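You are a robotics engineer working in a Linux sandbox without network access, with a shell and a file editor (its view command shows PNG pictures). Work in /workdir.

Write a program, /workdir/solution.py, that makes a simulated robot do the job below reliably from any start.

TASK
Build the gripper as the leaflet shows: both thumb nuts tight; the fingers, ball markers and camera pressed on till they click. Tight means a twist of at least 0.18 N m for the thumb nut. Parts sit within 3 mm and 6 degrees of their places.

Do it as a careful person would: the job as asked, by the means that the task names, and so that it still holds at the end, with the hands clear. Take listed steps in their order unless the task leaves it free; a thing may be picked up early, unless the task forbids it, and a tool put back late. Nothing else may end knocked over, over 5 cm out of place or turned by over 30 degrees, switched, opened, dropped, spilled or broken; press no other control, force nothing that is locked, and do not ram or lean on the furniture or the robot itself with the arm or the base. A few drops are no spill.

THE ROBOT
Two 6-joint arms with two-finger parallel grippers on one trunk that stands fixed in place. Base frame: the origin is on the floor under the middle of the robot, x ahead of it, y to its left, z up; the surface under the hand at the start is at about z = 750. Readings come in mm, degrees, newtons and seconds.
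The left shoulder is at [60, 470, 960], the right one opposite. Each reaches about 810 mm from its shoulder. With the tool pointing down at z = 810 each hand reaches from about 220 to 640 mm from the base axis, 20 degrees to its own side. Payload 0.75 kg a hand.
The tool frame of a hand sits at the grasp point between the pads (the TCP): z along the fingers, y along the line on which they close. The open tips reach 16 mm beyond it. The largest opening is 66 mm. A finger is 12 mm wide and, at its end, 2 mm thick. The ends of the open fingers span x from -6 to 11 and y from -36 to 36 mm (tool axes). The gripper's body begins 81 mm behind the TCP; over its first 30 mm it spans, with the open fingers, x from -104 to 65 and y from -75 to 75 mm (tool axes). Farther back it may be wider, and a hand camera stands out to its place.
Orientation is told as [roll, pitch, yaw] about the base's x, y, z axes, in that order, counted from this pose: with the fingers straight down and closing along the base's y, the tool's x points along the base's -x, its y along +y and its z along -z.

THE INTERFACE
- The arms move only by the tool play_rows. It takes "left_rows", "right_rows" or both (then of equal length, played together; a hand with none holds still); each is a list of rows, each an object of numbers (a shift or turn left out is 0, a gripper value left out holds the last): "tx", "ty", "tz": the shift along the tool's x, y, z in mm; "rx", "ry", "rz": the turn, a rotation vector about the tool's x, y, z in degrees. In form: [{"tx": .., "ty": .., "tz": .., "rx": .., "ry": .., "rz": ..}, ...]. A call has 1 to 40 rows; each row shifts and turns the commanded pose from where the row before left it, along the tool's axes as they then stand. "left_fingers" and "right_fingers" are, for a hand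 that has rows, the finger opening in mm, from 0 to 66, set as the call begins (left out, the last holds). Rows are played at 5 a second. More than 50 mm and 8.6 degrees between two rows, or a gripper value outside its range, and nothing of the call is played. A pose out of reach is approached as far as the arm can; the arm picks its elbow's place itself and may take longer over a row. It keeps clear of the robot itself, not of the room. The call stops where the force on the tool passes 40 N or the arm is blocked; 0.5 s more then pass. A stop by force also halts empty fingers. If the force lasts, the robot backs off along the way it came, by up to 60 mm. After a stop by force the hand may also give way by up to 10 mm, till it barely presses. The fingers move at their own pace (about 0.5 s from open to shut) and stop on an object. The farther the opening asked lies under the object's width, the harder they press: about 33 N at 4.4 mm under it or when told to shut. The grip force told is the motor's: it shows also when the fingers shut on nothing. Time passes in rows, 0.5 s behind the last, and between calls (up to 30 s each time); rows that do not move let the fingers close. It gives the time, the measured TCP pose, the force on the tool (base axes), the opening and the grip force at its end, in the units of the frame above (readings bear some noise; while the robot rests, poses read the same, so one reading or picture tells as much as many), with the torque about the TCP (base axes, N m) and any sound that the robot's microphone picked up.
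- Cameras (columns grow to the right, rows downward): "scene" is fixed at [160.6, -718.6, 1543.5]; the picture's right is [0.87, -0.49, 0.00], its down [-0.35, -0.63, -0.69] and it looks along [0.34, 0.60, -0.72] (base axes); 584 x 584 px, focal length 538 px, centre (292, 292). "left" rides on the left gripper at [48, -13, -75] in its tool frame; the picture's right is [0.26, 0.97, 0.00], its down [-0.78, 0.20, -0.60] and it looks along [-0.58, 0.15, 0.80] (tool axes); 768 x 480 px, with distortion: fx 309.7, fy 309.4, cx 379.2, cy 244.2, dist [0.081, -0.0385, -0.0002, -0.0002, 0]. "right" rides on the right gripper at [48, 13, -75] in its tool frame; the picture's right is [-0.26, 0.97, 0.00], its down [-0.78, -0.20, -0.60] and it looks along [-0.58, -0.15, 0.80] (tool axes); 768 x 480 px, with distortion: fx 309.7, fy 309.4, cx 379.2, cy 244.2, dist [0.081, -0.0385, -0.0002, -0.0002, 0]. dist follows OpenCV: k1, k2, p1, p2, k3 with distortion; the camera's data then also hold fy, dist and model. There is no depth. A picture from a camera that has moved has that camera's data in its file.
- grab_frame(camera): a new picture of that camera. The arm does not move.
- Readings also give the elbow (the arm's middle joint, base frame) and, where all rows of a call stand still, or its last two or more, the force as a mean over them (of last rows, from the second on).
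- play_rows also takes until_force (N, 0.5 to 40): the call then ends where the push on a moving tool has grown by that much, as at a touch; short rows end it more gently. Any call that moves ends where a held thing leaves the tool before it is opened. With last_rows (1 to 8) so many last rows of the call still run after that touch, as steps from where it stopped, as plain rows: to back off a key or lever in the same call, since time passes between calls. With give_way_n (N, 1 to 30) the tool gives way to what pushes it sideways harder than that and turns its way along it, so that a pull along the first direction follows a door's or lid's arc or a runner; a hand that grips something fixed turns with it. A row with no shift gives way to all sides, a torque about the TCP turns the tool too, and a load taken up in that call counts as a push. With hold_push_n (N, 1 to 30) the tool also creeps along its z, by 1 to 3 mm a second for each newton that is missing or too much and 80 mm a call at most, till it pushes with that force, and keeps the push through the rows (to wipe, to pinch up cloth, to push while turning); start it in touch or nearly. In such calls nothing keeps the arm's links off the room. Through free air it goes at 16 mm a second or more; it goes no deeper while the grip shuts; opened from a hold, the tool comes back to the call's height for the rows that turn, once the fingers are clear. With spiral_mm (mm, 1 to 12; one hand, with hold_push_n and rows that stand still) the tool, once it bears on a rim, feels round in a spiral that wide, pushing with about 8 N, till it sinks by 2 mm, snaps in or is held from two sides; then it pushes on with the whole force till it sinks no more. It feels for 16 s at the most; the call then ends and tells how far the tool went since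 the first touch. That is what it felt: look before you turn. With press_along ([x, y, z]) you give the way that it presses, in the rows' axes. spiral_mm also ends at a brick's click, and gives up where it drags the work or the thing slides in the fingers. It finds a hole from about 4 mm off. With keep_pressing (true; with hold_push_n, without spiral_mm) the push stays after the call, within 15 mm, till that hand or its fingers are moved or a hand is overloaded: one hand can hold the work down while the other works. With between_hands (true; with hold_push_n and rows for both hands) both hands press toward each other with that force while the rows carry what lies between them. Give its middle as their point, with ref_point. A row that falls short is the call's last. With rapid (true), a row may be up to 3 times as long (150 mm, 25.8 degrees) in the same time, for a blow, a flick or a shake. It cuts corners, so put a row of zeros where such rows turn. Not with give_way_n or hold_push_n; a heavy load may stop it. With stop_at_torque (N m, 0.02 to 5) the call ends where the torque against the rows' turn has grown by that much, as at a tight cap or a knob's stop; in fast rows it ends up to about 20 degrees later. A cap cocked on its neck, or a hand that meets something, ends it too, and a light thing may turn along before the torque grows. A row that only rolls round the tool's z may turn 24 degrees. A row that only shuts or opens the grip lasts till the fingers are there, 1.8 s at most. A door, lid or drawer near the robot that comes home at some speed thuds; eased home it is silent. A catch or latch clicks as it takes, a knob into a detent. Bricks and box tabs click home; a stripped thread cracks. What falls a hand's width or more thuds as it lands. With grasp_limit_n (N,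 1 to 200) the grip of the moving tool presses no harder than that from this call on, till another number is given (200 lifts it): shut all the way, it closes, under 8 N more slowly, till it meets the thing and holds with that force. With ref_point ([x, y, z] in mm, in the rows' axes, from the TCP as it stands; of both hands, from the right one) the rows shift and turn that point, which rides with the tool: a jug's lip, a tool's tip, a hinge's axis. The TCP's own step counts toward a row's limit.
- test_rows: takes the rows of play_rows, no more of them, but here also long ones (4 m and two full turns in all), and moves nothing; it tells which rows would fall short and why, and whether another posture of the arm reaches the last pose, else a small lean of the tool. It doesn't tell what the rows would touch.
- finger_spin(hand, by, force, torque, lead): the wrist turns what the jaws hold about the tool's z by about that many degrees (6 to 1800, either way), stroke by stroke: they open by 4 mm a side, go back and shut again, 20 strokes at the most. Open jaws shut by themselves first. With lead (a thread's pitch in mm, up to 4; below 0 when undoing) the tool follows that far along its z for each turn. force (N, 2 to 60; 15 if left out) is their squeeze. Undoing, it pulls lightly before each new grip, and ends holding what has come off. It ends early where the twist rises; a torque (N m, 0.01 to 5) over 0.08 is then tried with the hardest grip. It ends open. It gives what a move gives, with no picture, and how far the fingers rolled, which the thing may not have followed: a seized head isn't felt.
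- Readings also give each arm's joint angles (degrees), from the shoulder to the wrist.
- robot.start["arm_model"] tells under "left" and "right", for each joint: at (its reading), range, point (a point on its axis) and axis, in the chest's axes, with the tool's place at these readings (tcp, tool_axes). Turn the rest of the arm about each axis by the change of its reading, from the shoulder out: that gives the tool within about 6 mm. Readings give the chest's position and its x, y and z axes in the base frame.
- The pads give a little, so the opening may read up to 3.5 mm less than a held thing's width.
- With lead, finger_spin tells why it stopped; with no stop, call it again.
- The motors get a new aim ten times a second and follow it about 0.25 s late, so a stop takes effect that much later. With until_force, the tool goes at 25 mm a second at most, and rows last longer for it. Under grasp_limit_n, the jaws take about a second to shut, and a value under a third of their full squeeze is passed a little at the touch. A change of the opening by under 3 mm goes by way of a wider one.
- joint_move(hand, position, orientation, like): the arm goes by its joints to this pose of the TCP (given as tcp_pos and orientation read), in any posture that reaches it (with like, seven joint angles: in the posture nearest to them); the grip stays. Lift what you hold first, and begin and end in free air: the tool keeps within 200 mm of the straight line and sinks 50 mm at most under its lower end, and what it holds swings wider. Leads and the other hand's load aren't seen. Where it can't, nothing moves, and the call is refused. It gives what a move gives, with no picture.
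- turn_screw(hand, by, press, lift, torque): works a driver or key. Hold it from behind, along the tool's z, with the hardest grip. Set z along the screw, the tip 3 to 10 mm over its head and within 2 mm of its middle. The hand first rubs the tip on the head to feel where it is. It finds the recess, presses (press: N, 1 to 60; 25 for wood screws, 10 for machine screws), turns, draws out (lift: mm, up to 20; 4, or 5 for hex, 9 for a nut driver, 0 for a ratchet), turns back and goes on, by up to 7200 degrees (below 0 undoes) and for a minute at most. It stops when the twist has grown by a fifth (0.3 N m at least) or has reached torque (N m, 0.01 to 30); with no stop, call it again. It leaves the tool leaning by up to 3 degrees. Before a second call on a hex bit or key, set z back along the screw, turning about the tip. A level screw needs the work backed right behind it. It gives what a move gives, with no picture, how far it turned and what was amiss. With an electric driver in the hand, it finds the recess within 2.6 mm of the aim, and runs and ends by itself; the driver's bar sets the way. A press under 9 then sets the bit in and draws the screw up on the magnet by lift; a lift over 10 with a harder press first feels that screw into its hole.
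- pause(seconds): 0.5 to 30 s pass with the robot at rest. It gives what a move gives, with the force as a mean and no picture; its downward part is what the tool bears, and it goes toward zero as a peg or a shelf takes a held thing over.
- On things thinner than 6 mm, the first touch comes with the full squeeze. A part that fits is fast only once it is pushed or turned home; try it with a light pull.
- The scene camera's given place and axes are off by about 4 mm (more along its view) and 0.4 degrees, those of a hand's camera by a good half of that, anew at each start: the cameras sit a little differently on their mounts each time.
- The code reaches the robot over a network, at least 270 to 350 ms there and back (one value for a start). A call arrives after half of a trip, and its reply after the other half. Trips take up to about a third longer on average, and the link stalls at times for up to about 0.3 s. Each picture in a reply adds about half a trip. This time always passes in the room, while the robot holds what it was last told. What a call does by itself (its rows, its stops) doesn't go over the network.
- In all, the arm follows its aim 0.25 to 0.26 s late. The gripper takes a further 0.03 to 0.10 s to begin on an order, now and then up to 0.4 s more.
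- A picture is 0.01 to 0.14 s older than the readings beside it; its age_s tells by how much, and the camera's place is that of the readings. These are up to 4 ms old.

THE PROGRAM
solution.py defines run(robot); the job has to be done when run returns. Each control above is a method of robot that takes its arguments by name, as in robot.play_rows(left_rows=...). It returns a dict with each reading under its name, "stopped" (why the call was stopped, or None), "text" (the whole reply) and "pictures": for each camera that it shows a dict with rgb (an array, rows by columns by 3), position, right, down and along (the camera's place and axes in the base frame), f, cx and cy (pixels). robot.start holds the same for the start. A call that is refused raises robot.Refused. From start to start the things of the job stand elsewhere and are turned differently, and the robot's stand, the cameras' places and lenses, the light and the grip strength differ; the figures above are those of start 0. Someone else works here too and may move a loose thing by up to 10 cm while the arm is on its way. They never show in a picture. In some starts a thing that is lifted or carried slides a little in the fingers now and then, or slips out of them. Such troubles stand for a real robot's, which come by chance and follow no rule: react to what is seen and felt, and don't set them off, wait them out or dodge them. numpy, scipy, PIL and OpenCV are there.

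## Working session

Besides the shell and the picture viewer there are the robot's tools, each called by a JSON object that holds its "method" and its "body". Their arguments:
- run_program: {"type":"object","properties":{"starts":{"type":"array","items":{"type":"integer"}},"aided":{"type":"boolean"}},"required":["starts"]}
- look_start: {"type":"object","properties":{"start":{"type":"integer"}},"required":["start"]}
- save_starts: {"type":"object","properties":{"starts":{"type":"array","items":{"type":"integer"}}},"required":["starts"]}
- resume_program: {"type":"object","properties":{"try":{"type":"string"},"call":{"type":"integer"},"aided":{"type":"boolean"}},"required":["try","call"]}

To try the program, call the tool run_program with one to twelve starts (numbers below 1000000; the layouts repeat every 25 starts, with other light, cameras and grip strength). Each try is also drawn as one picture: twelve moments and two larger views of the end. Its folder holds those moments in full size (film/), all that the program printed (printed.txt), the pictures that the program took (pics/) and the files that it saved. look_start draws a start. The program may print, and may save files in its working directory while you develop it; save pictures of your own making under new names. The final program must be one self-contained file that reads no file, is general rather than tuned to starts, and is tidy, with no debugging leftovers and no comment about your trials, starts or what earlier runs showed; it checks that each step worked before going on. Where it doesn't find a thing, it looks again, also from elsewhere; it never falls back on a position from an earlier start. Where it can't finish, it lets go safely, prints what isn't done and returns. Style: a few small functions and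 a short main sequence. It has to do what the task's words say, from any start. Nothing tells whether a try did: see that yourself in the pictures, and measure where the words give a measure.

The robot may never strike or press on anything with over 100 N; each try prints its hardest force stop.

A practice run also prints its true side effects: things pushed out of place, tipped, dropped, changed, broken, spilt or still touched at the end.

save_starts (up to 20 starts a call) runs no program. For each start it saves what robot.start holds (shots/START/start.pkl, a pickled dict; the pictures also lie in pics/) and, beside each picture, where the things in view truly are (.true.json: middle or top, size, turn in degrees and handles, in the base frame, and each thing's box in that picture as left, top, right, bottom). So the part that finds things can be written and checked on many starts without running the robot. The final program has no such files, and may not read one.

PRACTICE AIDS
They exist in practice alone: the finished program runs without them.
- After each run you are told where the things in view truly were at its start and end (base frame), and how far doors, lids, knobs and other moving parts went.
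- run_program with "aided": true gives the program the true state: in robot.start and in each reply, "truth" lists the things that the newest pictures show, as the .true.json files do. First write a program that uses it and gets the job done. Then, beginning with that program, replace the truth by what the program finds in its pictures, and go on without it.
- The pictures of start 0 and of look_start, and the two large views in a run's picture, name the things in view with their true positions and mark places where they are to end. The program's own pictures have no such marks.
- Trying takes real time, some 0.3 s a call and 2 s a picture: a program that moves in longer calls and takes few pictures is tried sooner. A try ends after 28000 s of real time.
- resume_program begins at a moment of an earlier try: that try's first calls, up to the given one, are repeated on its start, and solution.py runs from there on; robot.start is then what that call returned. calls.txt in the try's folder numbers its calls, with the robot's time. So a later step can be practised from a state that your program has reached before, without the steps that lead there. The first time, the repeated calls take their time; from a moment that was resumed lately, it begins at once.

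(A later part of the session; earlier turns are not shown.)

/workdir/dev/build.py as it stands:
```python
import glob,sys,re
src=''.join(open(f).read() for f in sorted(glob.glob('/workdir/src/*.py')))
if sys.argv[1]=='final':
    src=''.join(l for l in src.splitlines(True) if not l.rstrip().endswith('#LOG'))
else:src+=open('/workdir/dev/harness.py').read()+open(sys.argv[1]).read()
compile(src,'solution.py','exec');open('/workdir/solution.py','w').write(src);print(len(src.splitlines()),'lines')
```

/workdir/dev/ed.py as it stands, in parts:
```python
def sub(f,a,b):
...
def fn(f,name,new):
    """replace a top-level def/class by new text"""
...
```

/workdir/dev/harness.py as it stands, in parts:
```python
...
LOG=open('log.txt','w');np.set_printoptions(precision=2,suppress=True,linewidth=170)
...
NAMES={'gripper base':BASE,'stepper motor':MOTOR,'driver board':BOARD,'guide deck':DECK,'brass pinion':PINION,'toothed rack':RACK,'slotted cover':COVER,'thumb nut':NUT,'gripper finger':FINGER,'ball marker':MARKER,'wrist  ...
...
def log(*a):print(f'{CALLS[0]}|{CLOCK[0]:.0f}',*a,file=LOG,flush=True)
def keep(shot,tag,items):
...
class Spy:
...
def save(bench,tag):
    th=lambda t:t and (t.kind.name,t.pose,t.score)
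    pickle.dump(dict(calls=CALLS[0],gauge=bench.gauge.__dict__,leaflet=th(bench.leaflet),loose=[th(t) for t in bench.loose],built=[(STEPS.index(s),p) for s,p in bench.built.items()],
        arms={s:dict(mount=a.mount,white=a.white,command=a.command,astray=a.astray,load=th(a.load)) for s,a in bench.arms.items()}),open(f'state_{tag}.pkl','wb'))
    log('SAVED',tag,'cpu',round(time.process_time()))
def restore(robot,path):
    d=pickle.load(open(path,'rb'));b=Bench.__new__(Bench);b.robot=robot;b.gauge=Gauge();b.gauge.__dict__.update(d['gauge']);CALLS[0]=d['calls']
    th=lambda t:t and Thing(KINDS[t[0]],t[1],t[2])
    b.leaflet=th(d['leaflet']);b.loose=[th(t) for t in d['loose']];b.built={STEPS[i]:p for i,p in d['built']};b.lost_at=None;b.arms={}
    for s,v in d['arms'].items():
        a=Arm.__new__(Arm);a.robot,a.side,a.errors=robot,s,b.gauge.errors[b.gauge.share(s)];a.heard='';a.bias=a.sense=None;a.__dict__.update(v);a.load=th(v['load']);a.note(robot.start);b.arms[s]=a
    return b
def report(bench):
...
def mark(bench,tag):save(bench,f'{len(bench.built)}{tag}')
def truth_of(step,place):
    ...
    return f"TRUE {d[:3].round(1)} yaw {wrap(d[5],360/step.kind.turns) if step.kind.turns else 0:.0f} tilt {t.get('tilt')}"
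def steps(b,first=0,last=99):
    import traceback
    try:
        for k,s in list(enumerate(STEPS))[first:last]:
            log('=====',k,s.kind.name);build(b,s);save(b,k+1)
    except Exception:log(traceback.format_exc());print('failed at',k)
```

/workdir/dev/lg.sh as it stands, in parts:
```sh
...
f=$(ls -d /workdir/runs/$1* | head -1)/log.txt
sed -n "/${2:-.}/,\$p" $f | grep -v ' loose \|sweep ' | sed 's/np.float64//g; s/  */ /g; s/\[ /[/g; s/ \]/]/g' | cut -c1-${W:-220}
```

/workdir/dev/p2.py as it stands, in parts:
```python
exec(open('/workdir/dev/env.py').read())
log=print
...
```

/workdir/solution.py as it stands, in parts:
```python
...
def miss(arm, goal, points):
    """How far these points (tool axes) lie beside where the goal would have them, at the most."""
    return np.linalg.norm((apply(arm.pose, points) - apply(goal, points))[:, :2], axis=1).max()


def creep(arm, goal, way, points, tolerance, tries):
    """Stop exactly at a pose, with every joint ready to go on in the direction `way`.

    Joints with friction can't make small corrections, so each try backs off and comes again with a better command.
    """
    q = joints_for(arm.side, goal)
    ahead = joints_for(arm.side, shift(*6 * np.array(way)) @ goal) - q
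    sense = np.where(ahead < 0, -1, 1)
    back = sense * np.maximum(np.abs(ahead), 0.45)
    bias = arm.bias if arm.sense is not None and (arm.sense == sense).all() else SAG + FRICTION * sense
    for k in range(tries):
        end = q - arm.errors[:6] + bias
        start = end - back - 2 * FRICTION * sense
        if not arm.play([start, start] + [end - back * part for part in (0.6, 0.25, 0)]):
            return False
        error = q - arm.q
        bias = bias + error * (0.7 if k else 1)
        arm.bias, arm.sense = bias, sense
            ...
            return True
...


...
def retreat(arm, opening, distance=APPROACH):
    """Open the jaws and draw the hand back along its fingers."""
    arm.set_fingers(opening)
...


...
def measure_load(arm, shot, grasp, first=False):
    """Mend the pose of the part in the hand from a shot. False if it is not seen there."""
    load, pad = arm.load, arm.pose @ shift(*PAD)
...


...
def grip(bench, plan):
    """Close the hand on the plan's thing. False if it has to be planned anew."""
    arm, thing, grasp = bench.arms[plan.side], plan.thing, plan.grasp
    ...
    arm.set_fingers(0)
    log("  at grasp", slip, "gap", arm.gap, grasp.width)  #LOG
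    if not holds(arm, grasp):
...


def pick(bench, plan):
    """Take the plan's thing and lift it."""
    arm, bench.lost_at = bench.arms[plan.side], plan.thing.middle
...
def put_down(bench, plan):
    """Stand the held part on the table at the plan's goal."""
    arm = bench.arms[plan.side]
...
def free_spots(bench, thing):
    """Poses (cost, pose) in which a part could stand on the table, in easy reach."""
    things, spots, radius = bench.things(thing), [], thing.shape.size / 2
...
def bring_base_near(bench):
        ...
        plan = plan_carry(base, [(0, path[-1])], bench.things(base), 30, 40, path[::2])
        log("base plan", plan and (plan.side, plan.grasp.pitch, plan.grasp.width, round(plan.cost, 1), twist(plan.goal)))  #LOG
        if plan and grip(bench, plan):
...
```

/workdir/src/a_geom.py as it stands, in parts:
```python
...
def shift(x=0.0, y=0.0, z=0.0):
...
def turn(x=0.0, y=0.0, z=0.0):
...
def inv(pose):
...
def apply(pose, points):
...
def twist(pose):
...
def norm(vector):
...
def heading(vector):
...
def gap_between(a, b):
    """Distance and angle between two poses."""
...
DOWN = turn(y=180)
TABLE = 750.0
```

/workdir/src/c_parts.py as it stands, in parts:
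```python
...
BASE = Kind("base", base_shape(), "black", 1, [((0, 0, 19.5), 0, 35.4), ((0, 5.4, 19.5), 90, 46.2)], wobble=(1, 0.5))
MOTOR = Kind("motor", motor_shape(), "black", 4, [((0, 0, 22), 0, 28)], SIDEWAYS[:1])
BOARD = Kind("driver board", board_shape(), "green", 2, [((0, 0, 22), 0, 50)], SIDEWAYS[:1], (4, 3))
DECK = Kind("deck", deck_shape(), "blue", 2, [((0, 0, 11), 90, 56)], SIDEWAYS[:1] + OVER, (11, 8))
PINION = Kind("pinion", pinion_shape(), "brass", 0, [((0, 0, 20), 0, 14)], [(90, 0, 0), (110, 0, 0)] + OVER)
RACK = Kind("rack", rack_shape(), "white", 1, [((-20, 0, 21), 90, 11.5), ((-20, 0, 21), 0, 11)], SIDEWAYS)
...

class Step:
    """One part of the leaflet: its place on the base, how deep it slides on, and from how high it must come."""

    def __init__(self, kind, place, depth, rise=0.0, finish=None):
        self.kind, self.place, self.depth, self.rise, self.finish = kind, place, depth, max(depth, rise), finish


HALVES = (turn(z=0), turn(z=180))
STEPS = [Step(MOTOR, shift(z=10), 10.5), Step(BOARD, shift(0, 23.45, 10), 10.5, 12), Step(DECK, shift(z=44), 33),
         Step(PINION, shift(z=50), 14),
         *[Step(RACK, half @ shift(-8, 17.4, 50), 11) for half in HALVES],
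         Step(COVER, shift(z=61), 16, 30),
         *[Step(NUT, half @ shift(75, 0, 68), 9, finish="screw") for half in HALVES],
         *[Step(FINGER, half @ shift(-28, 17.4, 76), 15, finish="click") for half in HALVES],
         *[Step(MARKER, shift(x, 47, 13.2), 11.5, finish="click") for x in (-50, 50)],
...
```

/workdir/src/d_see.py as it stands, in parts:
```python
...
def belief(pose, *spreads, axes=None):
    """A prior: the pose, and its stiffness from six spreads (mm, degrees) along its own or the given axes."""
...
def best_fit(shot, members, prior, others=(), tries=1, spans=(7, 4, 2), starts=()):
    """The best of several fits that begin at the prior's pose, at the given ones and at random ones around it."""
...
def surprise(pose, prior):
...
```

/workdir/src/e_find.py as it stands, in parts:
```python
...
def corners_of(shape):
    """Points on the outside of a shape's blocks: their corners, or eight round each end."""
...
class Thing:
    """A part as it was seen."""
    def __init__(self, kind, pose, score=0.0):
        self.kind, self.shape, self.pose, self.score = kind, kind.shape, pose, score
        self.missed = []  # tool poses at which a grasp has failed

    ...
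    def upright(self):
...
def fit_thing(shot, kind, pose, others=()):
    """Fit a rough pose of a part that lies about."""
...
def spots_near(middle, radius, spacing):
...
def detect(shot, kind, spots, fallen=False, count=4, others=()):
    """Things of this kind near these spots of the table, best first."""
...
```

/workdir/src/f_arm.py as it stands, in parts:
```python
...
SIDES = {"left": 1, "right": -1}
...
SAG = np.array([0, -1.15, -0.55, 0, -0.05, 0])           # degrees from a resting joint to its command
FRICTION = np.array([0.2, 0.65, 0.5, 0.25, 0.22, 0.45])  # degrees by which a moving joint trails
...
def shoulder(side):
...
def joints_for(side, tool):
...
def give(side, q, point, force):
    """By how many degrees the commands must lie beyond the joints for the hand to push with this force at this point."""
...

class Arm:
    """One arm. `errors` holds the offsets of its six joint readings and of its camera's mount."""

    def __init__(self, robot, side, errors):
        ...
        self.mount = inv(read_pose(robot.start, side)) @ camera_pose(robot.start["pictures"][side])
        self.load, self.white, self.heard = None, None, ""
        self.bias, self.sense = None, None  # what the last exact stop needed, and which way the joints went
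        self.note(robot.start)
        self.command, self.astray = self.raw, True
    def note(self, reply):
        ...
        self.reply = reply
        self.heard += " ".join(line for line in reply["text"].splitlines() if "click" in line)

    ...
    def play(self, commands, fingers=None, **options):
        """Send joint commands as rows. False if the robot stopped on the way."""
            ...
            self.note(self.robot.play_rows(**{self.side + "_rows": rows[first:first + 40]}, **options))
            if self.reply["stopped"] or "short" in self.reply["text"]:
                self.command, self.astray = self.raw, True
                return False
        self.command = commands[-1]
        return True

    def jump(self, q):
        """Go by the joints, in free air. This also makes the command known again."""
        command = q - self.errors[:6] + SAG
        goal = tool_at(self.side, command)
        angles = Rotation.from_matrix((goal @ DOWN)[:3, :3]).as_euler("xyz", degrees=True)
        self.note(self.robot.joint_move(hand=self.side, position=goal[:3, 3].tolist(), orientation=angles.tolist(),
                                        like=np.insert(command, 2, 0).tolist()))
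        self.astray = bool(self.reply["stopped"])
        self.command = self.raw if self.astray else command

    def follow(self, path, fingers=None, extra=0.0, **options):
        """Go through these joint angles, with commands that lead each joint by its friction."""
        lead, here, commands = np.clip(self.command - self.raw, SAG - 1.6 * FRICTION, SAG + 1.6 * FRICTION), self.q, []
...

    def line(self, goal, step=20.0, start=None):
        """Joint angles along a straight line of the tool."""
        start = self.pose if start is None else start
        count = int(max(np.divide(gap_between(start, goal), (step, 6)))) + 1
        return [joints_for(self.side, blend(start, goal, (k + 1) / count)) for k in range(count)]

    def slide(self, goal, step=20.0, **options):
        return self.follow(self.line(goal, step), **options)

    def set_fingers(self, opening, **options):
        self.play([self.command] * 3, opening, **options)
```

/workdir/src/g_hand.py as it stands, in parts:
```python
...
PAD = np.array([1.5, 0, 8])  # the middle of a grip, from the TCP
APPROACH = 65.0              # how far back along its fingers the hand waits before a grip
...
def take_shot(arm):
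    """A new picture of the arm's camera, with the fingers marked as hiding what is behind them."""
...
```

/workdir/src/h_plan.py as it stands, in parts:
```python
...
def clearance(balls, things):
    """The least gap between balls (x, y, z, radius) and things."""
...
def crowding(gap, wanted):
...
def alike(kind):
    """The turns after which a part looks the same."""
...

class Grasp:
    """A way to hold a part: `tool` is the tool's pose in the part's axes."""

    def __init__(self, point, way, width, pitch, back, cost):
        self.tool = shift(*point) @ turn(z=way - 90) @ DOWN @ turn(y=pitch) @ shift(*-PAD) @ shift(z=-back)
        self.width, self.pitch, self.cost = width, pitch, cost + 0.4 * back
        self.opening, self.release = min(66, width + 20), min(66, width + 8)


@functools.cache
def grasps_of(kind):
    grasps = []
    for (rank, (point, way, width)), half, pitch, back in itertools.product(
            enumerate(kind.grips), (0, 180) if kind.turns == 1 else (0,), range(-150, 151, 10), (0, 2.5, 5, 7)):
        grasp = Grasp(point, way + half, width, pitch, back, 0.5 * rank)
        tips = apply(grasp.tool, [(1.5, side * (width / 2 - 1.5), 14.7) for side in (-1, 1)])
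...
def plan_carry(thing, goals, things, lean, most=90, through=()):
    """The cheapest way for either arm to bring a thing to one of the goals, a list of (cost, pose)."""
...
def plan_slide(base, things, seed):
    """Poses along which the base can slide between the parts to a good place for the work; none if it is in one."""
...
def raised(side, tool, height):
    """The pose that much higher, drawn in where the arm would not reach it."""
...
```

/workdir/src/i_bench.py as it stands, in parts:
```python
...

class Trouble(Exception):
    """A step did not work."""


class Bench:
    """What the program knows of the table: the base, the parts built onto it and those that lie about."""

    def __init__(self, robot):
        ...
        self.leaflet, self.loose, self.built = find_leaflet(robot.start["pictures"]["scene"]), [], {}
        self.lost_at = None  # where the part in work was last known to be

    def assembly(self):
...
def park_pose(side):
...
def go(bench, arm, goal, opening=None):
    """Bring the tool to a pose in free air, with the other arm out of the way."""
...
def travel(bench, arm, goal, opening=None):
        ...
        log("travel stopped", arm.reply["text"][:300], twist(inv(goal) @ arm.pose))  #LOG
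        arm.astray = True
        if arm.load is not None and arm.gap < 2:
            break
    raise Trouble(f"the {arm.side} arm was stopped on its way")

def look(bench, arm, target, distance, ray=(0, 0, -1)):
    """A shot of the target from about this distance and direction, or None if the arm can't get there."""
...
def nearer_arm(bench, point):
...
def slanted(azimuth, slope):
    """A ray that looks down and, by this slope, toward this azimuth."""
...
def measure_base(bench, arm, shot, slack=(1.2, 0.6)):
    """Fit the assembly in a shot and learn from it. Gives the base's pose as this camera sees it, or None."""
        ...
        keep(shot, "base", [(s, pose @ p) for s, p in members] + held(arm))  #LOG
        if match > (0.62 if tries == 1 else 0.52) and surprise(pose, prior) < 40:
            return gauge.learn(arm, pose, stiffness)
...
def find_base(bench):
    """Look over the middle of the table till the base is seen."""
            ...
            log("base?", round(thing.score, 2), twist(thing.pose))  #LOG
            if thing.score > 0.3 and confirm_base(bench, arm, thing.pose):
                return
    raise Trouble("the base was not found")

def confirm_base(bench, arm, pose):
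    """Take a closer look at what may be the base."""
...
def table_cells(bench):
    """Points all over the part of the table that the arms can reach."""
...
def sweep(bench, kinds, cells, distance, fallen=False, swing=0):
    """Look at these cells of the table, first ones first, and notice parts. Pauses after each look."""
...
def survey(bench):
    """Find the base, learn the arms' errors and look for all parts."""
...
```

```bash
cd /workdir; python - <<'E'
import sys;sys.path.insert(0,'dev')
from ed import *
# ---- arm
sub('f_arm.py','''class Arm:
    """One arm.''','''class Trouble(Exception):
    """Something did not work."""


class Arm:
    """One arm.''')
sub('f_arm.py','''        self.load, self.white, self.heard = None, None, ""
        self.bias, self.sense = None, None  # what the last exact stop needed, and which way the joints went
''','''        self.load, self.origin = None, None  # the part in the jaws, and the tool's pose when it was taken
        self.sag, self.white, self.clicked = SAG, None, False
''')
sub('f_arm.py','''        self.heard += " ".join(line for line in reply["text"].splitlines() if "click" in line)''','''        self.clicked |= "click" in reply["text"]''')
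sub('f_arm.py','''            if self.reply["stopped"] or "short" in self.reply["text"]:
                self.command, self.astray = self.raw, True
                return False
        self.command = commands[-1]
        return True
''','''            stopped = bool(self.reply["stopped"]) or "short" in self.reply["text"]
            self.command, self.astray = self.raw if stopped else commands[-1], self.astray or stopped
            if self.load is not None and self.gap < 4:
                raise Trouble("it slipped out of the jaws")
            if stopped:
                return False
        return True
''')
sub('f_arm.py','''        command = q - self.errors[:6] + SAG
''','''        command = q - self.errors[:6] + self.sag
''')
sub('f_arm.py','''        self.note(self.robot.joint_move(hand=self.side, position=goal[:3, 3].tolist(), orientation=angles.tolist(),
                                        like=np.insert(command, 2, 0).tolist()))
        self.astray''','''        try:
            self.note(self.robot.joint_move(hand=self.side, position=goal[:3, 3].tolist(), orientation=angles.tolist(),
                                            like=np.insert(command, 2, 0).tolist()))
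        except self.robot.Refused:
            log("jump refused")  #LOG
            return
        self.astray''')
s=open('src/f_arm.py').read();i=s.index('    def follow');j=s.index('    def line')
s=s[:i]+'''    def follow(self, path, fingers=None, extra=0.0):
        """Go through these joint angles, with commands that lead each joint by its friction, and by `extra` more."""
        lead, here, commands = np.clip(self.command - self.raw, self.sag - 1.6 * FRICTION, self.sag + 1.6 * FRICTION), self.q, []
        for q in path:
            lead = np.clip(lead + 2.5 * (q - here), np.minimum(lead, self.sag - FRICTION), np.maximum(lead, self.sag + FRICTION))
            commands.append(q - self.errors[:6] + lead)
            here = q
        return self.play(np.array(commands) + extra, fingers)

'''+s[j:]
s=s.replace('''    def slide(self, goal, step=20.0, **options):
        return self.follow(self.line(goal, step), **options)

    def set_fingers(self, opening, **options):
        self.play([self.command] * 3, opening, **options)''','''    def slide(self, goal, step=20.0):
        return self.follow(self.line(goal, step))

    def set_fingers(self, opening):
        self.play([self.command] * 3, opening)''')
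open('src/f_arm.py','w').write(s)
# ---- parts
sub('c_parts.py','[((0, 0, 20), 0, 14)]','[((0, 0, 21.5), 0, 14)]')
fn('c_parts.py','Step','''
class Step:
    """One part of the leaflet: its place on the base, how deep it slides on, and from how high it must come.

    lean: the turn that dips one corner into a pocket that has no chamfer. finish: "click" or "screw".
    """

    def __init__(self, kind, place, depth, rise=0.0, lean=None, finish=None):
        self.kind, self.place, self.depth, self.rise = kind, place, depth, max(depth, rise)
        self.lean, self.finish = lean, finish
''')
sub('c_parts.py','''STEPS = [Step(MOTOR, shift(z=10), 10.5), Step(BOARD, shift(0, 23.45, 10), 10.5, 12), Step(DECK, shift(z=44), 33),
''','''STEPS = [Step(MOTOR, shift(z=10), 10.5, lean=(5.5, -5.5)),
         Step(BOARD, shift(0, 23.45, 10), 10.5, lean=(6, -3.5)),
         Step(DECK, shift(z=44), 33),
''')
sub('c_parts.py','shift(-8, 17.4, 50)','shift(-8, 17.5, 50)');sub('c_parts.py','shift(-28, 17.4, 76)','shift(-28, 17.5, 76)')
sub('e_find.py','''        self.missed = []  # tool poses at which a grasp has failed''','''        self.sure = score > 0.66
        self.missed = []  # tool poses at which a grasp has failed''')
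# ---- plan
fn('h_plan.py','Grasp','''
class Grasp:
    """A way to hold a part: `tool` is the tool's pose in the part's axes."""

    def __init__(self, point, way, width, pitch, back, slack, cost):
        self.tool = shift(*point) @ turn(z=way - 90) @ DOWN @ turn(y=pitch) @ shift(*-PAD) @ shift(z=-back)
        self.width, self.pitch, self.cost = width, pitch, cost + 0.4 * back + (20 - slack) / 4
        self.opening, self.release = min(66, width + slack), min(66, width + 8)
''')
sub('h_plan.py','''    for (rank, (point, way, width)), half, pitch, back in itertools.product(
            enumerate(kind.grips), (0, 180) if kind.turns == 1 else (0,), range(-150, 151, 10), (0, 2.5, 5, 7)):
        grasp = Grasp(point, way + half, width, pitch, back, 0.5 * rank)''','''    for (rank, (point, way, width)), half, pitch, back, slack in itertools.product(
            enumerate(kind.grips), (0, 180) if kind.turns == 1 else (0,), range(-150, 151, 10), (0, 2.5, 5, 7), (20, 9)):
        grasp = Grasp(point, way + half, width, pitch, back, slack, 0.5 * rank)''')
# ---- bench
fn('i_bench.py','Trouble','')
sub('i_bench.py','''        self.lost_at = None  # where the part in work was last known to be''','''        self.lost_at = None  # where a part that is missing was last known to be''')
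sub('i_bench.py','''        arm.astray = True
        if arm.load is not None and arm.gap < 2:
            break
''','''        arm.astray = True
''')
sub('i_bench.py','''        if match > (0.62 if tries == 1 else 0.52) and surprise(pose, prior) < 40:''','''        if match > (0.58 if tries == 1 else 0.5) and surprise(pose, prior) < 40:''')
E
cat > src/j_moves.py <<'E'


# ---------------------------------------------------------------- fine moves


def miss(arm, goal, points):
    """How far these points (tool axes) lie beside where the goal would have them, at the most."""
    return np.linalg.norm((apply(arm.pose, points) - apply(goal, points))[:, :2], axis=1).max()


def creep(arm, goal, way, points, tolerance, tries=3):
    """Stop exactly at a pose, with every joint ready to go on in the direction `way`.

    Joints with friction can't make small corrections, so each try backs off and comes again with a better command.
    """
    q = joints_for(arm.side, goal)
    ahead = joints_for(arm.side, shift(*6 * np.array(way)) @ goal) - q
    sense = np.where(ahead < 0, -1, 1)
    back = sense * np.maximum(np.abs(ahead), 0.55)
    for k in range(tries):
        end = q - arm.errors[:6] + arm.sag + FRICTION * sense
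        if not arm.play([end - back - 2 * FRICTION * sense] * 2 + [end - back * part for part in np.linspace(0.8, 0, 6)]):
            return
        off = gap_between(arm.pose, goal)[0]
        arm.sag = np.clip(arm.sag + (q - arm.q) * (0.85 if off > 2.2 else 0.5), SAG - 2, SAG + 2)
        log("   creep", round(miss(arm, goal, points), 2), twist(inv(goal) @ arm.pose))  #LOG
        if miss(arm, goal, points) < tolerance * (1 + 0.25 * k) and off < 2.5:
            return


def retreat(arm, opening):
    """Open the jaws and draw the hand back along its fingers."""
    arm.load = None
    arm.set_fingers(opening)
    arm.slide(arm.pose @ shift(z=-APPROACH), 9)


# ---------------------------------------------------------------- searching


def refit(bench, shot, thing):
    """Mend a thing's pose from a close shot. False if it is not there any more."""
    others = [(other.shape, other.pose) for other in bench.things(thing)[1:] if norm(other.middle - thing.middle) < 130]
    fits = [fit_thing(shot, thing.kind, thing.pose, others)]
    if fits[0].score < 0.7:
        fits += detect(shot, thing.kind, spots_near(thing.middle, 25, 25), True, 2, others)[:1]
    best = max(fits, key=lambda fit: fit.score + 0.04 * (fit is fits[0]))
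    log("  refit", thing.kind.name, [round(fit.score, 2) for fit in fits], twist(inv(thing.pose) @ best.pose), error_of(best))  #LOG
    keep(shot, "refit", [(best.shape, best.pose)])  #LOG
    if best.score < (0.45 if thing.sure else 0.55):
        bench.loose.remove(thing)
        return False
    thing.pose, thing.score, thing.sure = best.pose, max(best.score, 0.6), True
    return True


def inspect(bench, kind, least):
    """Take a closer look at doubtful parts of this kind, likeliest first. Pauses after each look."""
    for thing in sorted(bench.loose, key=lambda thing: -thing.score):
        if thing.kind is kind and not thing.sure and thing.score > least:
            arm = nearer_arm(bench, thing.middle)
            ray = slanted(heading(thing.middle - shoulder(arm.side)), 0.6)
            shot = look(bench, arm, thing.middle, 160 + kind.shape.size / 3, ray) or look(bench, arm, thing.middle, 240, ray)
            if shot:
                refit(bench, shot, thing)
            else:
                bench.loose.remove(thing)
            yield


def search(bench, kind, lost_at):
    """Look for parts of a kind, first near where one was lost and then all over the table. Pauses after each look."""
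    middle = bench.gauge.base[:3, 3] if lost_at is None else lost_at
    cells = sorted(table_cells(bench), key=lambda cell: norm(cell - middle))
    near = [cell for cell in cells if lost_at is not None and norm((cell - middle)[:2]) < 150]
    for area, distance, swing in ((near, 240, 0), (near, 220, 80), (cells, 290, 30), (cells, 250, -40)):
        for _ in sweep(bench, [kind], area, distance, True, swing):
            yield
            yield from inspect(bench, kind, 0.52)
        yield from inspect(bench, kind, 0.45)


def locate(bench, kind):
    """The loose parts of this kind, after a search if some are missing."""
    wanted = sum(step.kind is kind and step not in bench.built for step in STEPS)
    for _ in itertools.chain([None], search(bench, kind, bench.lost_at)):
        found = [thing for thing in bench.loose if thing.kind is kind and thing.sure]
        if len(found) >= wanted:
            break
    bench.lost_at = None
    if not found:
        raise Trouble("it was not found")
    return sorted(found, key=lambda thing: -thing.score)[:wanted]


# ---------------------------------------------------------------- taking and putting down


def measure_load(arm, shot, first=False):
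    """Mend the pose of the part in the hand from a shot."""
    load, pad = arm.load, arm.pose @ shift(*PAD)
    members, fits = [(load.shape, shift(*-PAD) @ load.pose)], []
    for spread, tries in (((2, 1, 1.5, 1.2, 3, 1.5) if first else (0.7, 0.4, 0.7, 0.6, 1.2, 0.6), 2), ((5, 1, 5, 2, 12, 3), 14)):
        fits.append(best_fit(shot, members, belief(pad, *spread), tries=tries, spans=(12, 7, 4, 2)))
        if fits[0][1] > 0.62:
            break
    pose, match, _ = max(fits, key=lambda fit: fit[1] + 0.06 * (fit is fits[0]))
    log("  load", load.kind.name, [round(fit[1], 2) for fit in fits], twist(inv(pad) @ pose), "gap", arm.gap)  #LOG
    keep(shot, "load", [(load.shape, pose @ members[0][1])])  #LOG
    if match < 0.35:
        raise Trouble("it does not lie in the jaws as it should")
    load.pose = inv(arm.pose) @ pose @ members[0][1]


def check_place(bench, arm, thing):
    """Look from above a grasp whether the thing is still there, and mend its pose."""
    before, shot = thing.pose, take_shot(arm)
    if thing.kind is BASE:
        thing.pose = base_in(bench, arm, shot)
    elif not refit(bench, shot, thing):
        bench.lost_at = thing.middle
        raise Trouble("it is not where it was")
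    if norm(thing.middle - apply(before, thing.shape.middle)) > 10 or gap_between(before, thing.pose)[1] > 12:
        raise Trouble("it lies otherwise than it seemed")


def base_in(bench, arm, shot):
    pose = measure_base(bench, arm, shot)
    if pose is None:
        bench.base_lost = True
        raise Trouble("the base is not where it was")
    return pose


def grip(bench, plan):
    """Close the hand on the plan's thing."""
    arm, thing, grasp = bench.arms[plan.side], plan.thing, plan.grasp
    hold = inv(thing.pose) @ plan.tool
    above = shift(z=-min(APPROACH - 15, 24 - apply(inv(hold), corners_of(thing.shape))[:, 2].min()))
    go(bench, arm, plan.tool @ shift(z=-APPROACH), grasp.opening)
    check_place(bench, arm, thing)
    arm.slide(thing.pose @ hold @ above @ shift(z=-6), 12)
    creep(arm, thing.pose @ hold @ above, plan.tool[:3, 2], [PAD], 1.3)
    check_place(bench, arm, thing)
    tool = thing.pose @ hold
    if miss(arm, tool @ above, [PAD]) > 2:
        creep(arm, tool @ above, tool[:3, 2], [PAD], 1.3, 2)
    arm.slide(tool, 4)
    if (inv(tool) @ arm.pose)[2, 3] < -3:
        arm.slide(tool @ shift(z=-1), 1)
    slip = twist(inv(tool) @ arm.pose)
    arm.set_fingers(0)
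    log("  at grasp", slip, "gap", arm.gap, grasp.width)  #LOG
    if not -5 < arm.gap - grasp.width < 2.5:
        thing.missed.append(plan.tool)
        retreat(arm, grasp.opening)
        raise Trouble("the grasp missed")
    arm.load, arm.origin = Thing(thing.kind, shift(-slip[0], 0, -slip[2]) @ inv(grasp.tool)), arm.pose


def pick(bench, plan):
    """Take the plan's thing and lift it."""
    arm = bench.arms[plan.side]
    grip(bench, plan)
    bench.loose.remove(plan.thing)
    arm.slide(raised(arm.side, arm.pose, 45), 7)
    measure_load(arm, take_shot(arm), first=True)


def put_down(bench, plan):
    """Stand the held part on the table at the plan's goal."""
    arm = bench.arms[plan.side]
    load = arm.load
    go(bench, arm, shift(z=25) @ plan.goal @ inv(load.pose))
    measure_load(arm, take_shot(arm))
    tool = plan.goal @ inv(load.pose)
    creep(arm, shift(z=14) @ tool, (0, 0, -1), [PAD], 3, 2)
    arm.slide(shift(z=-1.5) @ tool, 2.5)
    pose = arm.pose @ load.pose
    log("  put", twist(inv(plan.goal) @ pose))  #LOG
    bench.loose.append(Thing(load.kind, shift(*pose[:2, 3], plan.goal[2, 3]) @ turn(z=heading(pose[:3, 0])), 0.8))
    retreat(arm, plan.grasp.opening)


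def free_spots(bench, thing):
    """Poses (cost, pose) in which a part could stand on the table, in easy reach."""
    things, spots, radius = bench.things(thing), [], thing.shape.size / 2
    side = "left" if thing.middle[1] > 0 else "right"
    for x, y in itertools.product(range(260, 480, 35), range(0, 620, 40)):
        spot = np.array([x, SIDES[side] * y, TABLE])
        gap = clearance(np.array([[*spot, radius + 35]]), things)
        spots.append((crowding(gap + 30, 60) + (x - 260) / 60 + abs(norm((spot - shoulder(side))[:2]) - 380) / 80, spot))
    spots = sorted(spots, key=lambda item: item[0])[:3]
    return [(cost, shift(*spot) @ turn(z=yaw)) for cost, spot in spots for yaw in range(0, 360, 30)]


def free_hands(bench):
    """After trouble: put a part that is still held back where it was taken, and let go."""
    for arm in bench.arms.values():
        if arm.load is not None:
            if arm.gap > 4 and arm.origin is not None:
                origin, arm.origin = arm.origin, None
                arm.slide(raised(arm.side, arm.pose, 35), 6)
                go(bench, arm, raised(arm.side, origin, 40))
                arm.slide(origin, 4)
            bench.lost_at, bench.base_lost = apply(arm.pose, PAD), bench.base_lost or arm.load.kind is BASE
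            retreat(arm, min(66, arm.gap + 14))


def bring_base_near(bench, attempt):
    """Slide the base to where both arms can work on it from above. True once it is there."""
    base = Thing(BASE, bench.gauge.base)
    path = plan_slide(base.pose, bench.things(base), attempt)
    plan = path and plan_carry(base, [(0, path[-1])], bench.things(base), 30, 40, path[::2])
    log("base plan", plan and (plan.side, plan.grasp.pitch, plan.grasp.width, round(plan.cost, 1), twist(plan.goal)))  #LOG
    if plan:
        arm = bench.arms[plan.side]
        grip(bench, plan)
        arm.origin = None
        try:
            arm.follow([joints_for(arm.side, shift(z=1) @ pose @ inv(arm.load.pose)) for pose in path])
        finally:
            bench.gauge.base = arm.pose @ arm.load.pose
            bench.gauge.base[2, 3] = base.pose[2, 3]
        retreat(arm, plan.grasp.opening)
        bench.base_lost = not confirm_base(bench, arm, bench.gauge.base)
    return not path
E
cat > src/k_build.py <<'E'


# ---------------------------------------------------------------- building


def key_points(kind):
    """The points of a part's underside that must come into line."""
    half = 0.9 * kind.shape.high[0] * bool(kind.turns)
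    return np.array([(-half, 0, 0), (half, 0, 0)])


def dipped(step, aside, height, share=1.0):
    """A pose of the part in its seat's axes: its first corner this far inside and above its place, with this share of its lean."""
    if step.lean is None:
        return shift(z=height)
    corner = step.kind.shape.low
    return shift(*corner + (aside, aside, height)) @ turn(*np.multiply(step.lean, share)) @ shift(*-corner)


def sight_seat(bench, arm, place):
    """Measure the held part and the base in one shot. Gives the seat's pose."""
    shot = take_shot(arm)
    measure_load(arm, shot)
    return base_in(bench, arm, shot) @ place


def line_up(bench, arm, step, place):
    """Bring the held part exactly over its place, just clear of it. Gives the seat's pose."""
    go(bench, arm, bench.gauge.base @ place @ dipped(step, 2, step.rise + 16) @ inv(arm.load.pose))
    for k in range(4):
        seat = sight_seat(bench, arm, place)
        goal, points = seat @ dipped(step, 2, step.rise + 4) @ inv(arm.load.pose), apply(arm.load.pose, key_points(step.kind))
        log("  line", round(miss(arm, goal, points), 2), twist(inv(goal) @ arm.pose))  #LOG
        if k == 3 or k and miss(arm, goal, points) < 0.7 + 0.2 * k and gap_between(arm.pose, goal)[0] < 3:
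            return seat
        creep(arm, goal, (0, 0, -1), points, 0.65)


def height_over(arm, seat):
    """How far the higher end of the held part is above its seat."""
    return apply(inv(seat) @ arm.pose @ arm.load.pose, key_points(arm.load.kind))[:, 2].max()


def bear(arm, seat, force, radius=0.0):
    """Press the held part toward its seat with about this force, circling out to this radius, and ease off again."""
    pose = shift(z=(arm.pose @ arm.load.pose - seat)[2, 3]) @ seat @ inv(arm.load.pose)
    circle = [apply(turn(z=50 * k), (radius * min(1, k / 14), 0, 0)) for k in range(22 if radius else 5)] + [np.zeros(3)]
    shares = np.minimum(1, np.arange(1, len(circle) + 1) / 4)
    extra = np.outer(shares, give(arm.side, arm.q, seat[:3, 3], np.array([0, 0, -force])))
    arm.follow([joints_for(arm.side, shift(*offset) @ pose) for offset in circle], extra=extra)
    log("  bear", force, radius, twist(inv(seat) @ arm.pose @ arm.load.pose), arm.reply[arm.side + "_force"], arm.clicked)  #LOG
    if force > 5:
        arm.play([arm.command - extra[-1] * share for share in (0.5, 0.9)] if not arm.astray else [arm.command])


def enter(arm, step, seat):
    """Start the held part into its place: straight down, or one corner first, against the walls and upright."""
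    stops = [(0, step.depth - 6, 0)]
    if step.lean:
        stops = [(2, step.depth - 5, 1), (-2.5, step.depth - 6, 1), (-2.5, step.depth - 7, 0), (0, 1, 0)]
    poses = [arm.pose] + [seat @ dipped(step, *stop) @ inv(arm.load.pose) for stop in stops]
    arm.follow([q for a, b in zip(poses, poses[1:]) for q in arm.line(b, 1.3 if step.lean else 2.2, a, 2)])
    log("  entered", twist(inv(seat) @ arm.pose @ arm.load.pose), arm.reply[arm.side + "_force"], arm.clicked)  #LOG
    for radius in (2.5, 4):
        if height_over(arm, seat) > step.depth - 3:
            bear(arm, seat, 3, radius)


def lower(bench, arm, step, place, seat):
    """Slide the held part on as far as it goes without force. False if it is caught on the way."""
    enter(arm, step, seat)
    seat = sight_seat(bench, arm, place)
    if height_over(arm, seat) > step.depth - 2.5:
        return False
    if step.finish == "screw":
        return True
    arm.slide(shift(z=-1) @ seat @ inv(arm.load.pose), 2.5)
    log("  lowered", twist(inv(seat) @ arm.pose @ arm.load.pose), arm.reply[arm.side + "_force"], arm.clicked)  #LOG
    for force, radius in ((5, 0), (5, 2.5)):
        if height_over(arm, seat) > (6 if step.finish else 1.8):
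            bear(arm, seat, force, radius)
    seat = sight_seat(bench, arm, place)
    log("  height", round(height_over(arm, seat), 1))  #LOG
    if step.finish == "click" and height_over(arm, seat) < 7:
        for force in (8, 14, 20, 27):
            if not arm.clicked:
                bear(arm, seat, force)
        return arm.clicked
    return height_over(arm, seat) < 2.2


def screw_down(arm):
    arm.load = None
    for _ in range(4):
        arm.note(arm.robot.finger_spin(hand=arm.side, by=1800, force=20, torque=0.25, lead=1))
        log("  spin", arm.pose[:3, 3], arm.q, arm.gap)  #LOG
        if arm.reply["stopped"]:
            break
    arm.command, arm.astray = arm.raw, True


def insert(bench, plan, step):
    """Put the held part in its place and let go. Gives that place on the base."""
    arm, place = bench.arms[plan.side], inv(bench.gauge.base) @ plan.goal
    for _ in range(5):
        seat, arm.clicked = line_up(bench, arm, step, place), False
        mark(bench, "lined")  #LOG
        if lower(bench, arm, step, place, seat):
            mark(bench, "lowered")  #LOG
            if step.finish == "screw":
                screw_down(arm)
            retreat(arm, plan.grasp.release)
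            return place
        arm.slide(shift(z=step.rise + 14 - (arm.pose @ arm.load.pose - seat)[2, 3]) @ arm.pose, 5)
    raise Trouble("it does not go in")


def check_seat(bench, arm, step, place):
    """Look whether a part sits in its place, and count it as built if it does."""
    arm.set_fingers(66)
    shot, members = take_shot(arm), [(step.kind.shape, np.eye(4))]
    others = [(thing.shape, thing.pose) for thing in bench.assembly()]
    bench.built[step] = place
    base = measure_base(bench, arm, shot)
    seat = (bench.gauge.base if base is None else base) @ place
    pose, match, _ = best_fit(shot, members, belief(seat, 1.5, 1.5, 1.5, 1.5, 1.5, 2), others, 6)
    log("  seat", step.kind.name, round(match, 2), twist(inv(seat) @ pose), truth_of(step, place))  #LOG
    keep(shot, "seat", [(step.kind.shape, pose)])  #LOG
    return True


def choose(bench, step):
    """The best plan for the step, and whether it leads straight to the part's place."""
    seats, plans = [(0, bench.gauge.base @ step.place @ same) for same in alike(step.kind)], []
    for thing in locate(bench, step.kind):
        things = bench.things(thing)
        direct = plan_carry(thing, seats, things, 12, 0 if step.finish == "screw" else 60)
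        plans += [(direct.cost, direct, True)] if direct else []
        if not direct or direct.cost > 9:
            aside = plan_carry(thing, free_spots(bench, thing), things, 60, 150)
            plans += [(aside.cost + 7, aside, False)] if aside else []
    log("plans", [(round(c, 1), d, p.side, p.grasp.pitch, p.grasp.width, p.grasp.opening, p.thing.middle.round().tolist()) for c, p, d in plans])  #LOG
    if not plans:
        raise Trouble("there is no way to take it")
    return min(plans, key=lambda item: item[0])[1:]


def build(bench, step):
    """Bring a part to its place, or nearer to it. True once it sits there."""
    plan, direct = choose(bench, step)
    pick(bench, plan)
    if not direct:
        put_down(bench, plan)
        return False
    return check_seat(bench, bench.arms[plan.side], step, insert(bench, plan, step))
E
cat > src/l_main.py <<'E'


# ---------------------------------------------------------------- the job


def persist(bench, name, action):
    """Repeat an action till it has worked, tidying up after each trouble."""
    for attempt in range(12):
        try:
            free_hands(bench)
            if bench.base_lost:
                find_base(bench)
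            if action(attempt):
                return
        except Trouble as trouble:
            print(f"The {name}: {trouble}.")
            log("TROUBLE", name, trouble)  #LOG
    raise Trouble(f"gave up on the {name}")


def finish(bench):
    """Let go, take the hands clear and tell what is not done."""
    for action in (free_hands, free_hands, *(functools.partial(travel, arm=arm, goal=park_pose(side)) for side, arm in bench.arms.items())):
        try:
            action(bench)
        except (Trouble, bench.robot.Refused) as trouble:
            print(f"While clearing the hands: {trouble}.")
    missing = [step.kind.name for step in STEPS if step not in bench.built]
    print("Not done: " + ", ".join(missing) + "." if missing else "The gripper is built.")


def run(robot):
    bench = Bench(robot)
    try:
        survey(bench)
        persist(bench, "base", lambda attempt: bring_base_near(bench, attempt))
        for step in STEPS:
            persist(bench, step.kind.name, lambda _: build(bench, step))
    except (Trouble, robot.Refused) as trouble:
        print(f"Stopped: {trouble}.")
    finish(bench)
E
python - <<'E'
import sys;sys.path.insert(0,'/workdir/dev')
from ed import *
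sub('f_arm.py','''    def line(self, goal, step=20.0, start=None):''','''    def line(self, goal, step=20.0, start=None, angle=6.0):''')
sub('f_arm.py','(step, 6)','(step, angle)')
sub('i_bench.py','''        self.lost_at = None  # where''','''        self.base_lost = False
        self.lost_at = None  # where''')
sub('i_bench.py','''            if thing.score > 0.3 and confirm_base(bench, arm, thing.pose):
''','''            if thing.score > 0.3 and confirm_base(bench, arm, thing.pose):
                bench.base_lost = False
''')
H='/workdir/dev/harness.py'
sub(H,"a.heard='';a.bias=a.sense=None;","a.clicked=False;a.sag=SAG;a.origin=None;")
sub(H,"dict(mount=a.mount,","dict(sag=a.sag,origin=a.origin,mount=a.mount,")
sub(H,"b.lost_at=None;","b.lost_at=None;b.base_lost=False;")
sub(H,"th=lambda t:t and (t.kind.name,t.pose,t.score)","th=lambda t:t and (t.kind.name,t.pose,max(t.score,.67*t.sure))")
s=open(H).read();s=s[:s.index('def steps')]+'''def error_of(thing):
    T=LAST.get('truth') or [];P=[t for t in T if NAMES.get(t['name']) is thing.kind]
    return '' if not P else 'off %.0f'%min(norm(np.array(t['centre'])-thing.middle) for t in P)
def steps(b,order=range(14),base=True):
    import traceback,resource
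    k='base'
    try:
        if base:persist(b,'base',lambda a:bring_base_near(b,a));save(b,'base')
        for k in order:
            s=STEPS[k];log('=====',k,s.kind.name);persist(b,s.kind.name,lambda _:build(b,s));save(b,f'after{k}')
    except Exception:log(traceback.format_exc());print('failed at',k)
    finish(b);log('END rss',resource.getrusage(0).ru_maxrss//1024,'cpu',round(time.process_time()))
def begin(robot):
    robot=Spy(robot);b=Bench(robot);survey(b);report(b);save(b,'survey');return b
START=int(os.getcwd().split('start')[-1]) if 'start' in os.getcwd() else 0
''';open(H,'w').write(s)
E
cat > tmp/m4.py <<'E'
def trials(b,step,n):
    persist(b,'base',lambda a:bring_base_near(b,a));rng=np.random.default_rng(START)
    def take(_):
        global PLAN
        PLAN,direct=choose(b,step);pick(b,PLAN)
        if not direct:put_down(b,PLAN)
        return direct
    persist(b,'x',take);arm=b.arms[PLAN.side];place=inv(b.gauge.base)@PLAN.goal;lean=step.lean
    for k in range(n):
        if CLOCK[0]>900:break
        step.lean=lean if k%3<2 else None;ang=rng.uniform(0,360);off=shift(*apply(turn(z=ang),(1.2,0,0)))
        seat=line_up(b,arm,step,place@off);before=b.gauge.base;lp=arm.load.pose
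        enter(arm,step,seat);seat=sight_seat(b,arm,place)
        log('TRIAL',step.kind.name,bool(step.lean),round(ang),'h',round(height_over(arm,seat),1),'base',twist(inv(before)@b.gauge.base)[[0,1,5]],'pivot',round(gap_between(lp,arm.load.pose)[1],1))
        arm.slide(shift(z=step.rise+14-(arm.pose@arm.load.pose-seat)[2,3])@arm.pose,5)
def run(robot):
    b=begin(robot)
    P={0:[11,12,13],1:[13,11,12],2:[4,5,11],7:[2,6,7,8],21:[2,6,7,8],12:[2,4,5,9,10],17:[2,4,5,6,9],34:[2,3,6,7]}
    if START in P:return steps(b,P[START])
    try:trials(b,STEPS[START in(38,49)],30)
    except Exception:
        import traceback;log(traceback.format_exc())
E
python dev/build.py tmp/m4.py; cat dev/p2.py | head -20
```

```text
1922 lines
exec(open('/workdir/dev/env.py').read())
log=print
class B(Bench):
        d=pickle.load(open(path,'rb'));s.gauge=Gauge();s.gauge.__dict__.update(d['gauge']);th=lambda t:t and Thing(KINDS[t[0]],t[1],t[2])
        s.leaflet=th(d['leaflet']);s.loose=[th(t) for t in d['loose']];s.built={STEPS[i]:p for i,p in d['built']}
for r in sys.argv[1:]:
    b=B(r);base=Thing(BASE,b.gauge.base);t0=time.time()
    path=plan_slide(base.pose,b.things(base),0)
    if path:
        p=plan_carry(base,[(0,path[-1])],b.things(base),30,40,path[::2]);print(p and(p.side,p.grasp.pitch,p.grasp.width,p.cost),time.time()-t0);b.gauge.base=path[-1]
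    for s in STEPS[len(b.built):]:
        t0=time.time();print(s.kind.name,end=' ')
        for _ in range(3):
            p,d=choose(b,s)
            if p is None:break
            b.loose.remove(p.thing)
            if d:b.built[s]=inv(b.gauge.base)@p.goal;break
            b.loose.append(Thing(s.kind,p.goal,.9))
        if time.time()-t0>2:print('   time',time.time()-t0)
```

```bash
cd /workdir; sed -i 's/2:\[4,5,11\]/2:[2,4,5,11]/' tmp/m4.py; cat > dev/lint.py <<'E'
import symtable,builtins,ast,sys
src=open('/workdir/solution.py').read();top=symtable.symtable(src,'s','exec');G={s.get_name() for s in top.get_symbols() if s.is_assigned() or s.is_imported() or s.is_namespace()}|set(dir(builtins));used=set()
def walk(t):
    for s in t.get_symbols():
        if s.is_referenced() and (s.is_global() or t is top):
            used.add(s.get_name())
            if s.get_name() not in G:print('undefined',t.get_name(),s.get_name())
    for c in t.get_children():walk(c)
walk(top);print('unused',sorted(G-used-set(dir(builtins))))
E
python dev/build.py tmp/m4.py; python dev/lint.py; sed -i "s/s.built={STEPS/s.lost_at=None;s.built={STEPS/; s/^log=print/log=lambda *a:print(*a) if a[0]=='plans' else 0\nlocate=lambda b,k:sorted([t for t in b.loose if t.kind is k],key=lambda t:-t.score)[:sum(s.kind is k and s not in b.built for s in STEPS)]/" dev/p2.py; python dev/p2.py runs/014_start0/state_survey.pkl | sed 's/np.float64//g' | cut -c1-220
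```

```text
1922 lines
undefined trials PLAN
undefined take PLAN
unused ['restore', 'run']
('left', -10, 35.4, (1.2642668823976835)) 1.0526940822601318
motor plans [((1.7), True, 'left', 0, 28, 48, [394.0, 373.0, 774.0])]
driver board plans [((1.8), True, 'left', 0, 50, 66, [460.0, 246.0, 768.0])]
deck plans [((0.1), True, 'left', 0, 56, 66, [613.0, 361.0, 770.0])]
pinion plans [((15.7), True, 'right', -40, 14, 34, [769.0, -359.0, 764.0]), ((12.8), False, 'right', 50, 14, 34, [769.0, -359.0, 764.0])]
plans [((0.1), True, 'right', 0, 14, 34, [260.0, -240.0, 762.0])]
rack plans [((2.3), True, 'right', 0, 11.5, 31.5, [533.0, -253.0, 772.0]), ((2.6), True, 'right', 0, 11.5, 31.5, [514.0, -156.0, 772.0])]
rack plans [((2.7), True, 'right', 0, 11.5, 31.5, [514.0, -156.0, 772.0])]
cover plans [((1.8), True, 'left', 0, 56, 66, [532.0, 285.0, 768.0])]
thumb nut plans [((1.9), True, 'right', 0, 26, 46, [406.0, -513.0, 759.0]), ((1.9), True, 'right', 0, 26, 46, [501.0, -430.0, 759.0])]
thumb nut plans [((1.9), True, 'right', 0, 26, 46, [406.0, -513.0, 759.0])]
finger plans [((0.1), True, 'right', 0, 16, 36, [538.0, -510.0, 783.0]), ((2.3), True, 'right', 10, 16, 36, [588.0, -157.0, 781.0])]
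finger plans [((2.3), True, 'right', 10, 16, 36, [588.0, -157.0, 781.0])]
ball marker plans [((13.3), True, 'right', -40, 16, 36, [766.0, -419.0, 776.0]), ((10.7), False, 'right', 40, 16, 36, [766.0, -419.0, 776.0]), ((3.3), True, 'right', -20, 16, 36, [679.0, -328.0, 775.0])]
ball marker plans [((13.3), True, 'right', -40, 16, 36, [766.0, -419.0, 776.0]), ((10.7), False, 'right', 40, 16, 36, [766.0, -419.0, 776.0])]
plans [((2.2), True, 'right', -10, 16, 36, [260.0, -240.0, 774.0])]
camera plans [((3.5), True, 'right', -20, 34, 54, [575.0, -404.0, 770.0])]
```

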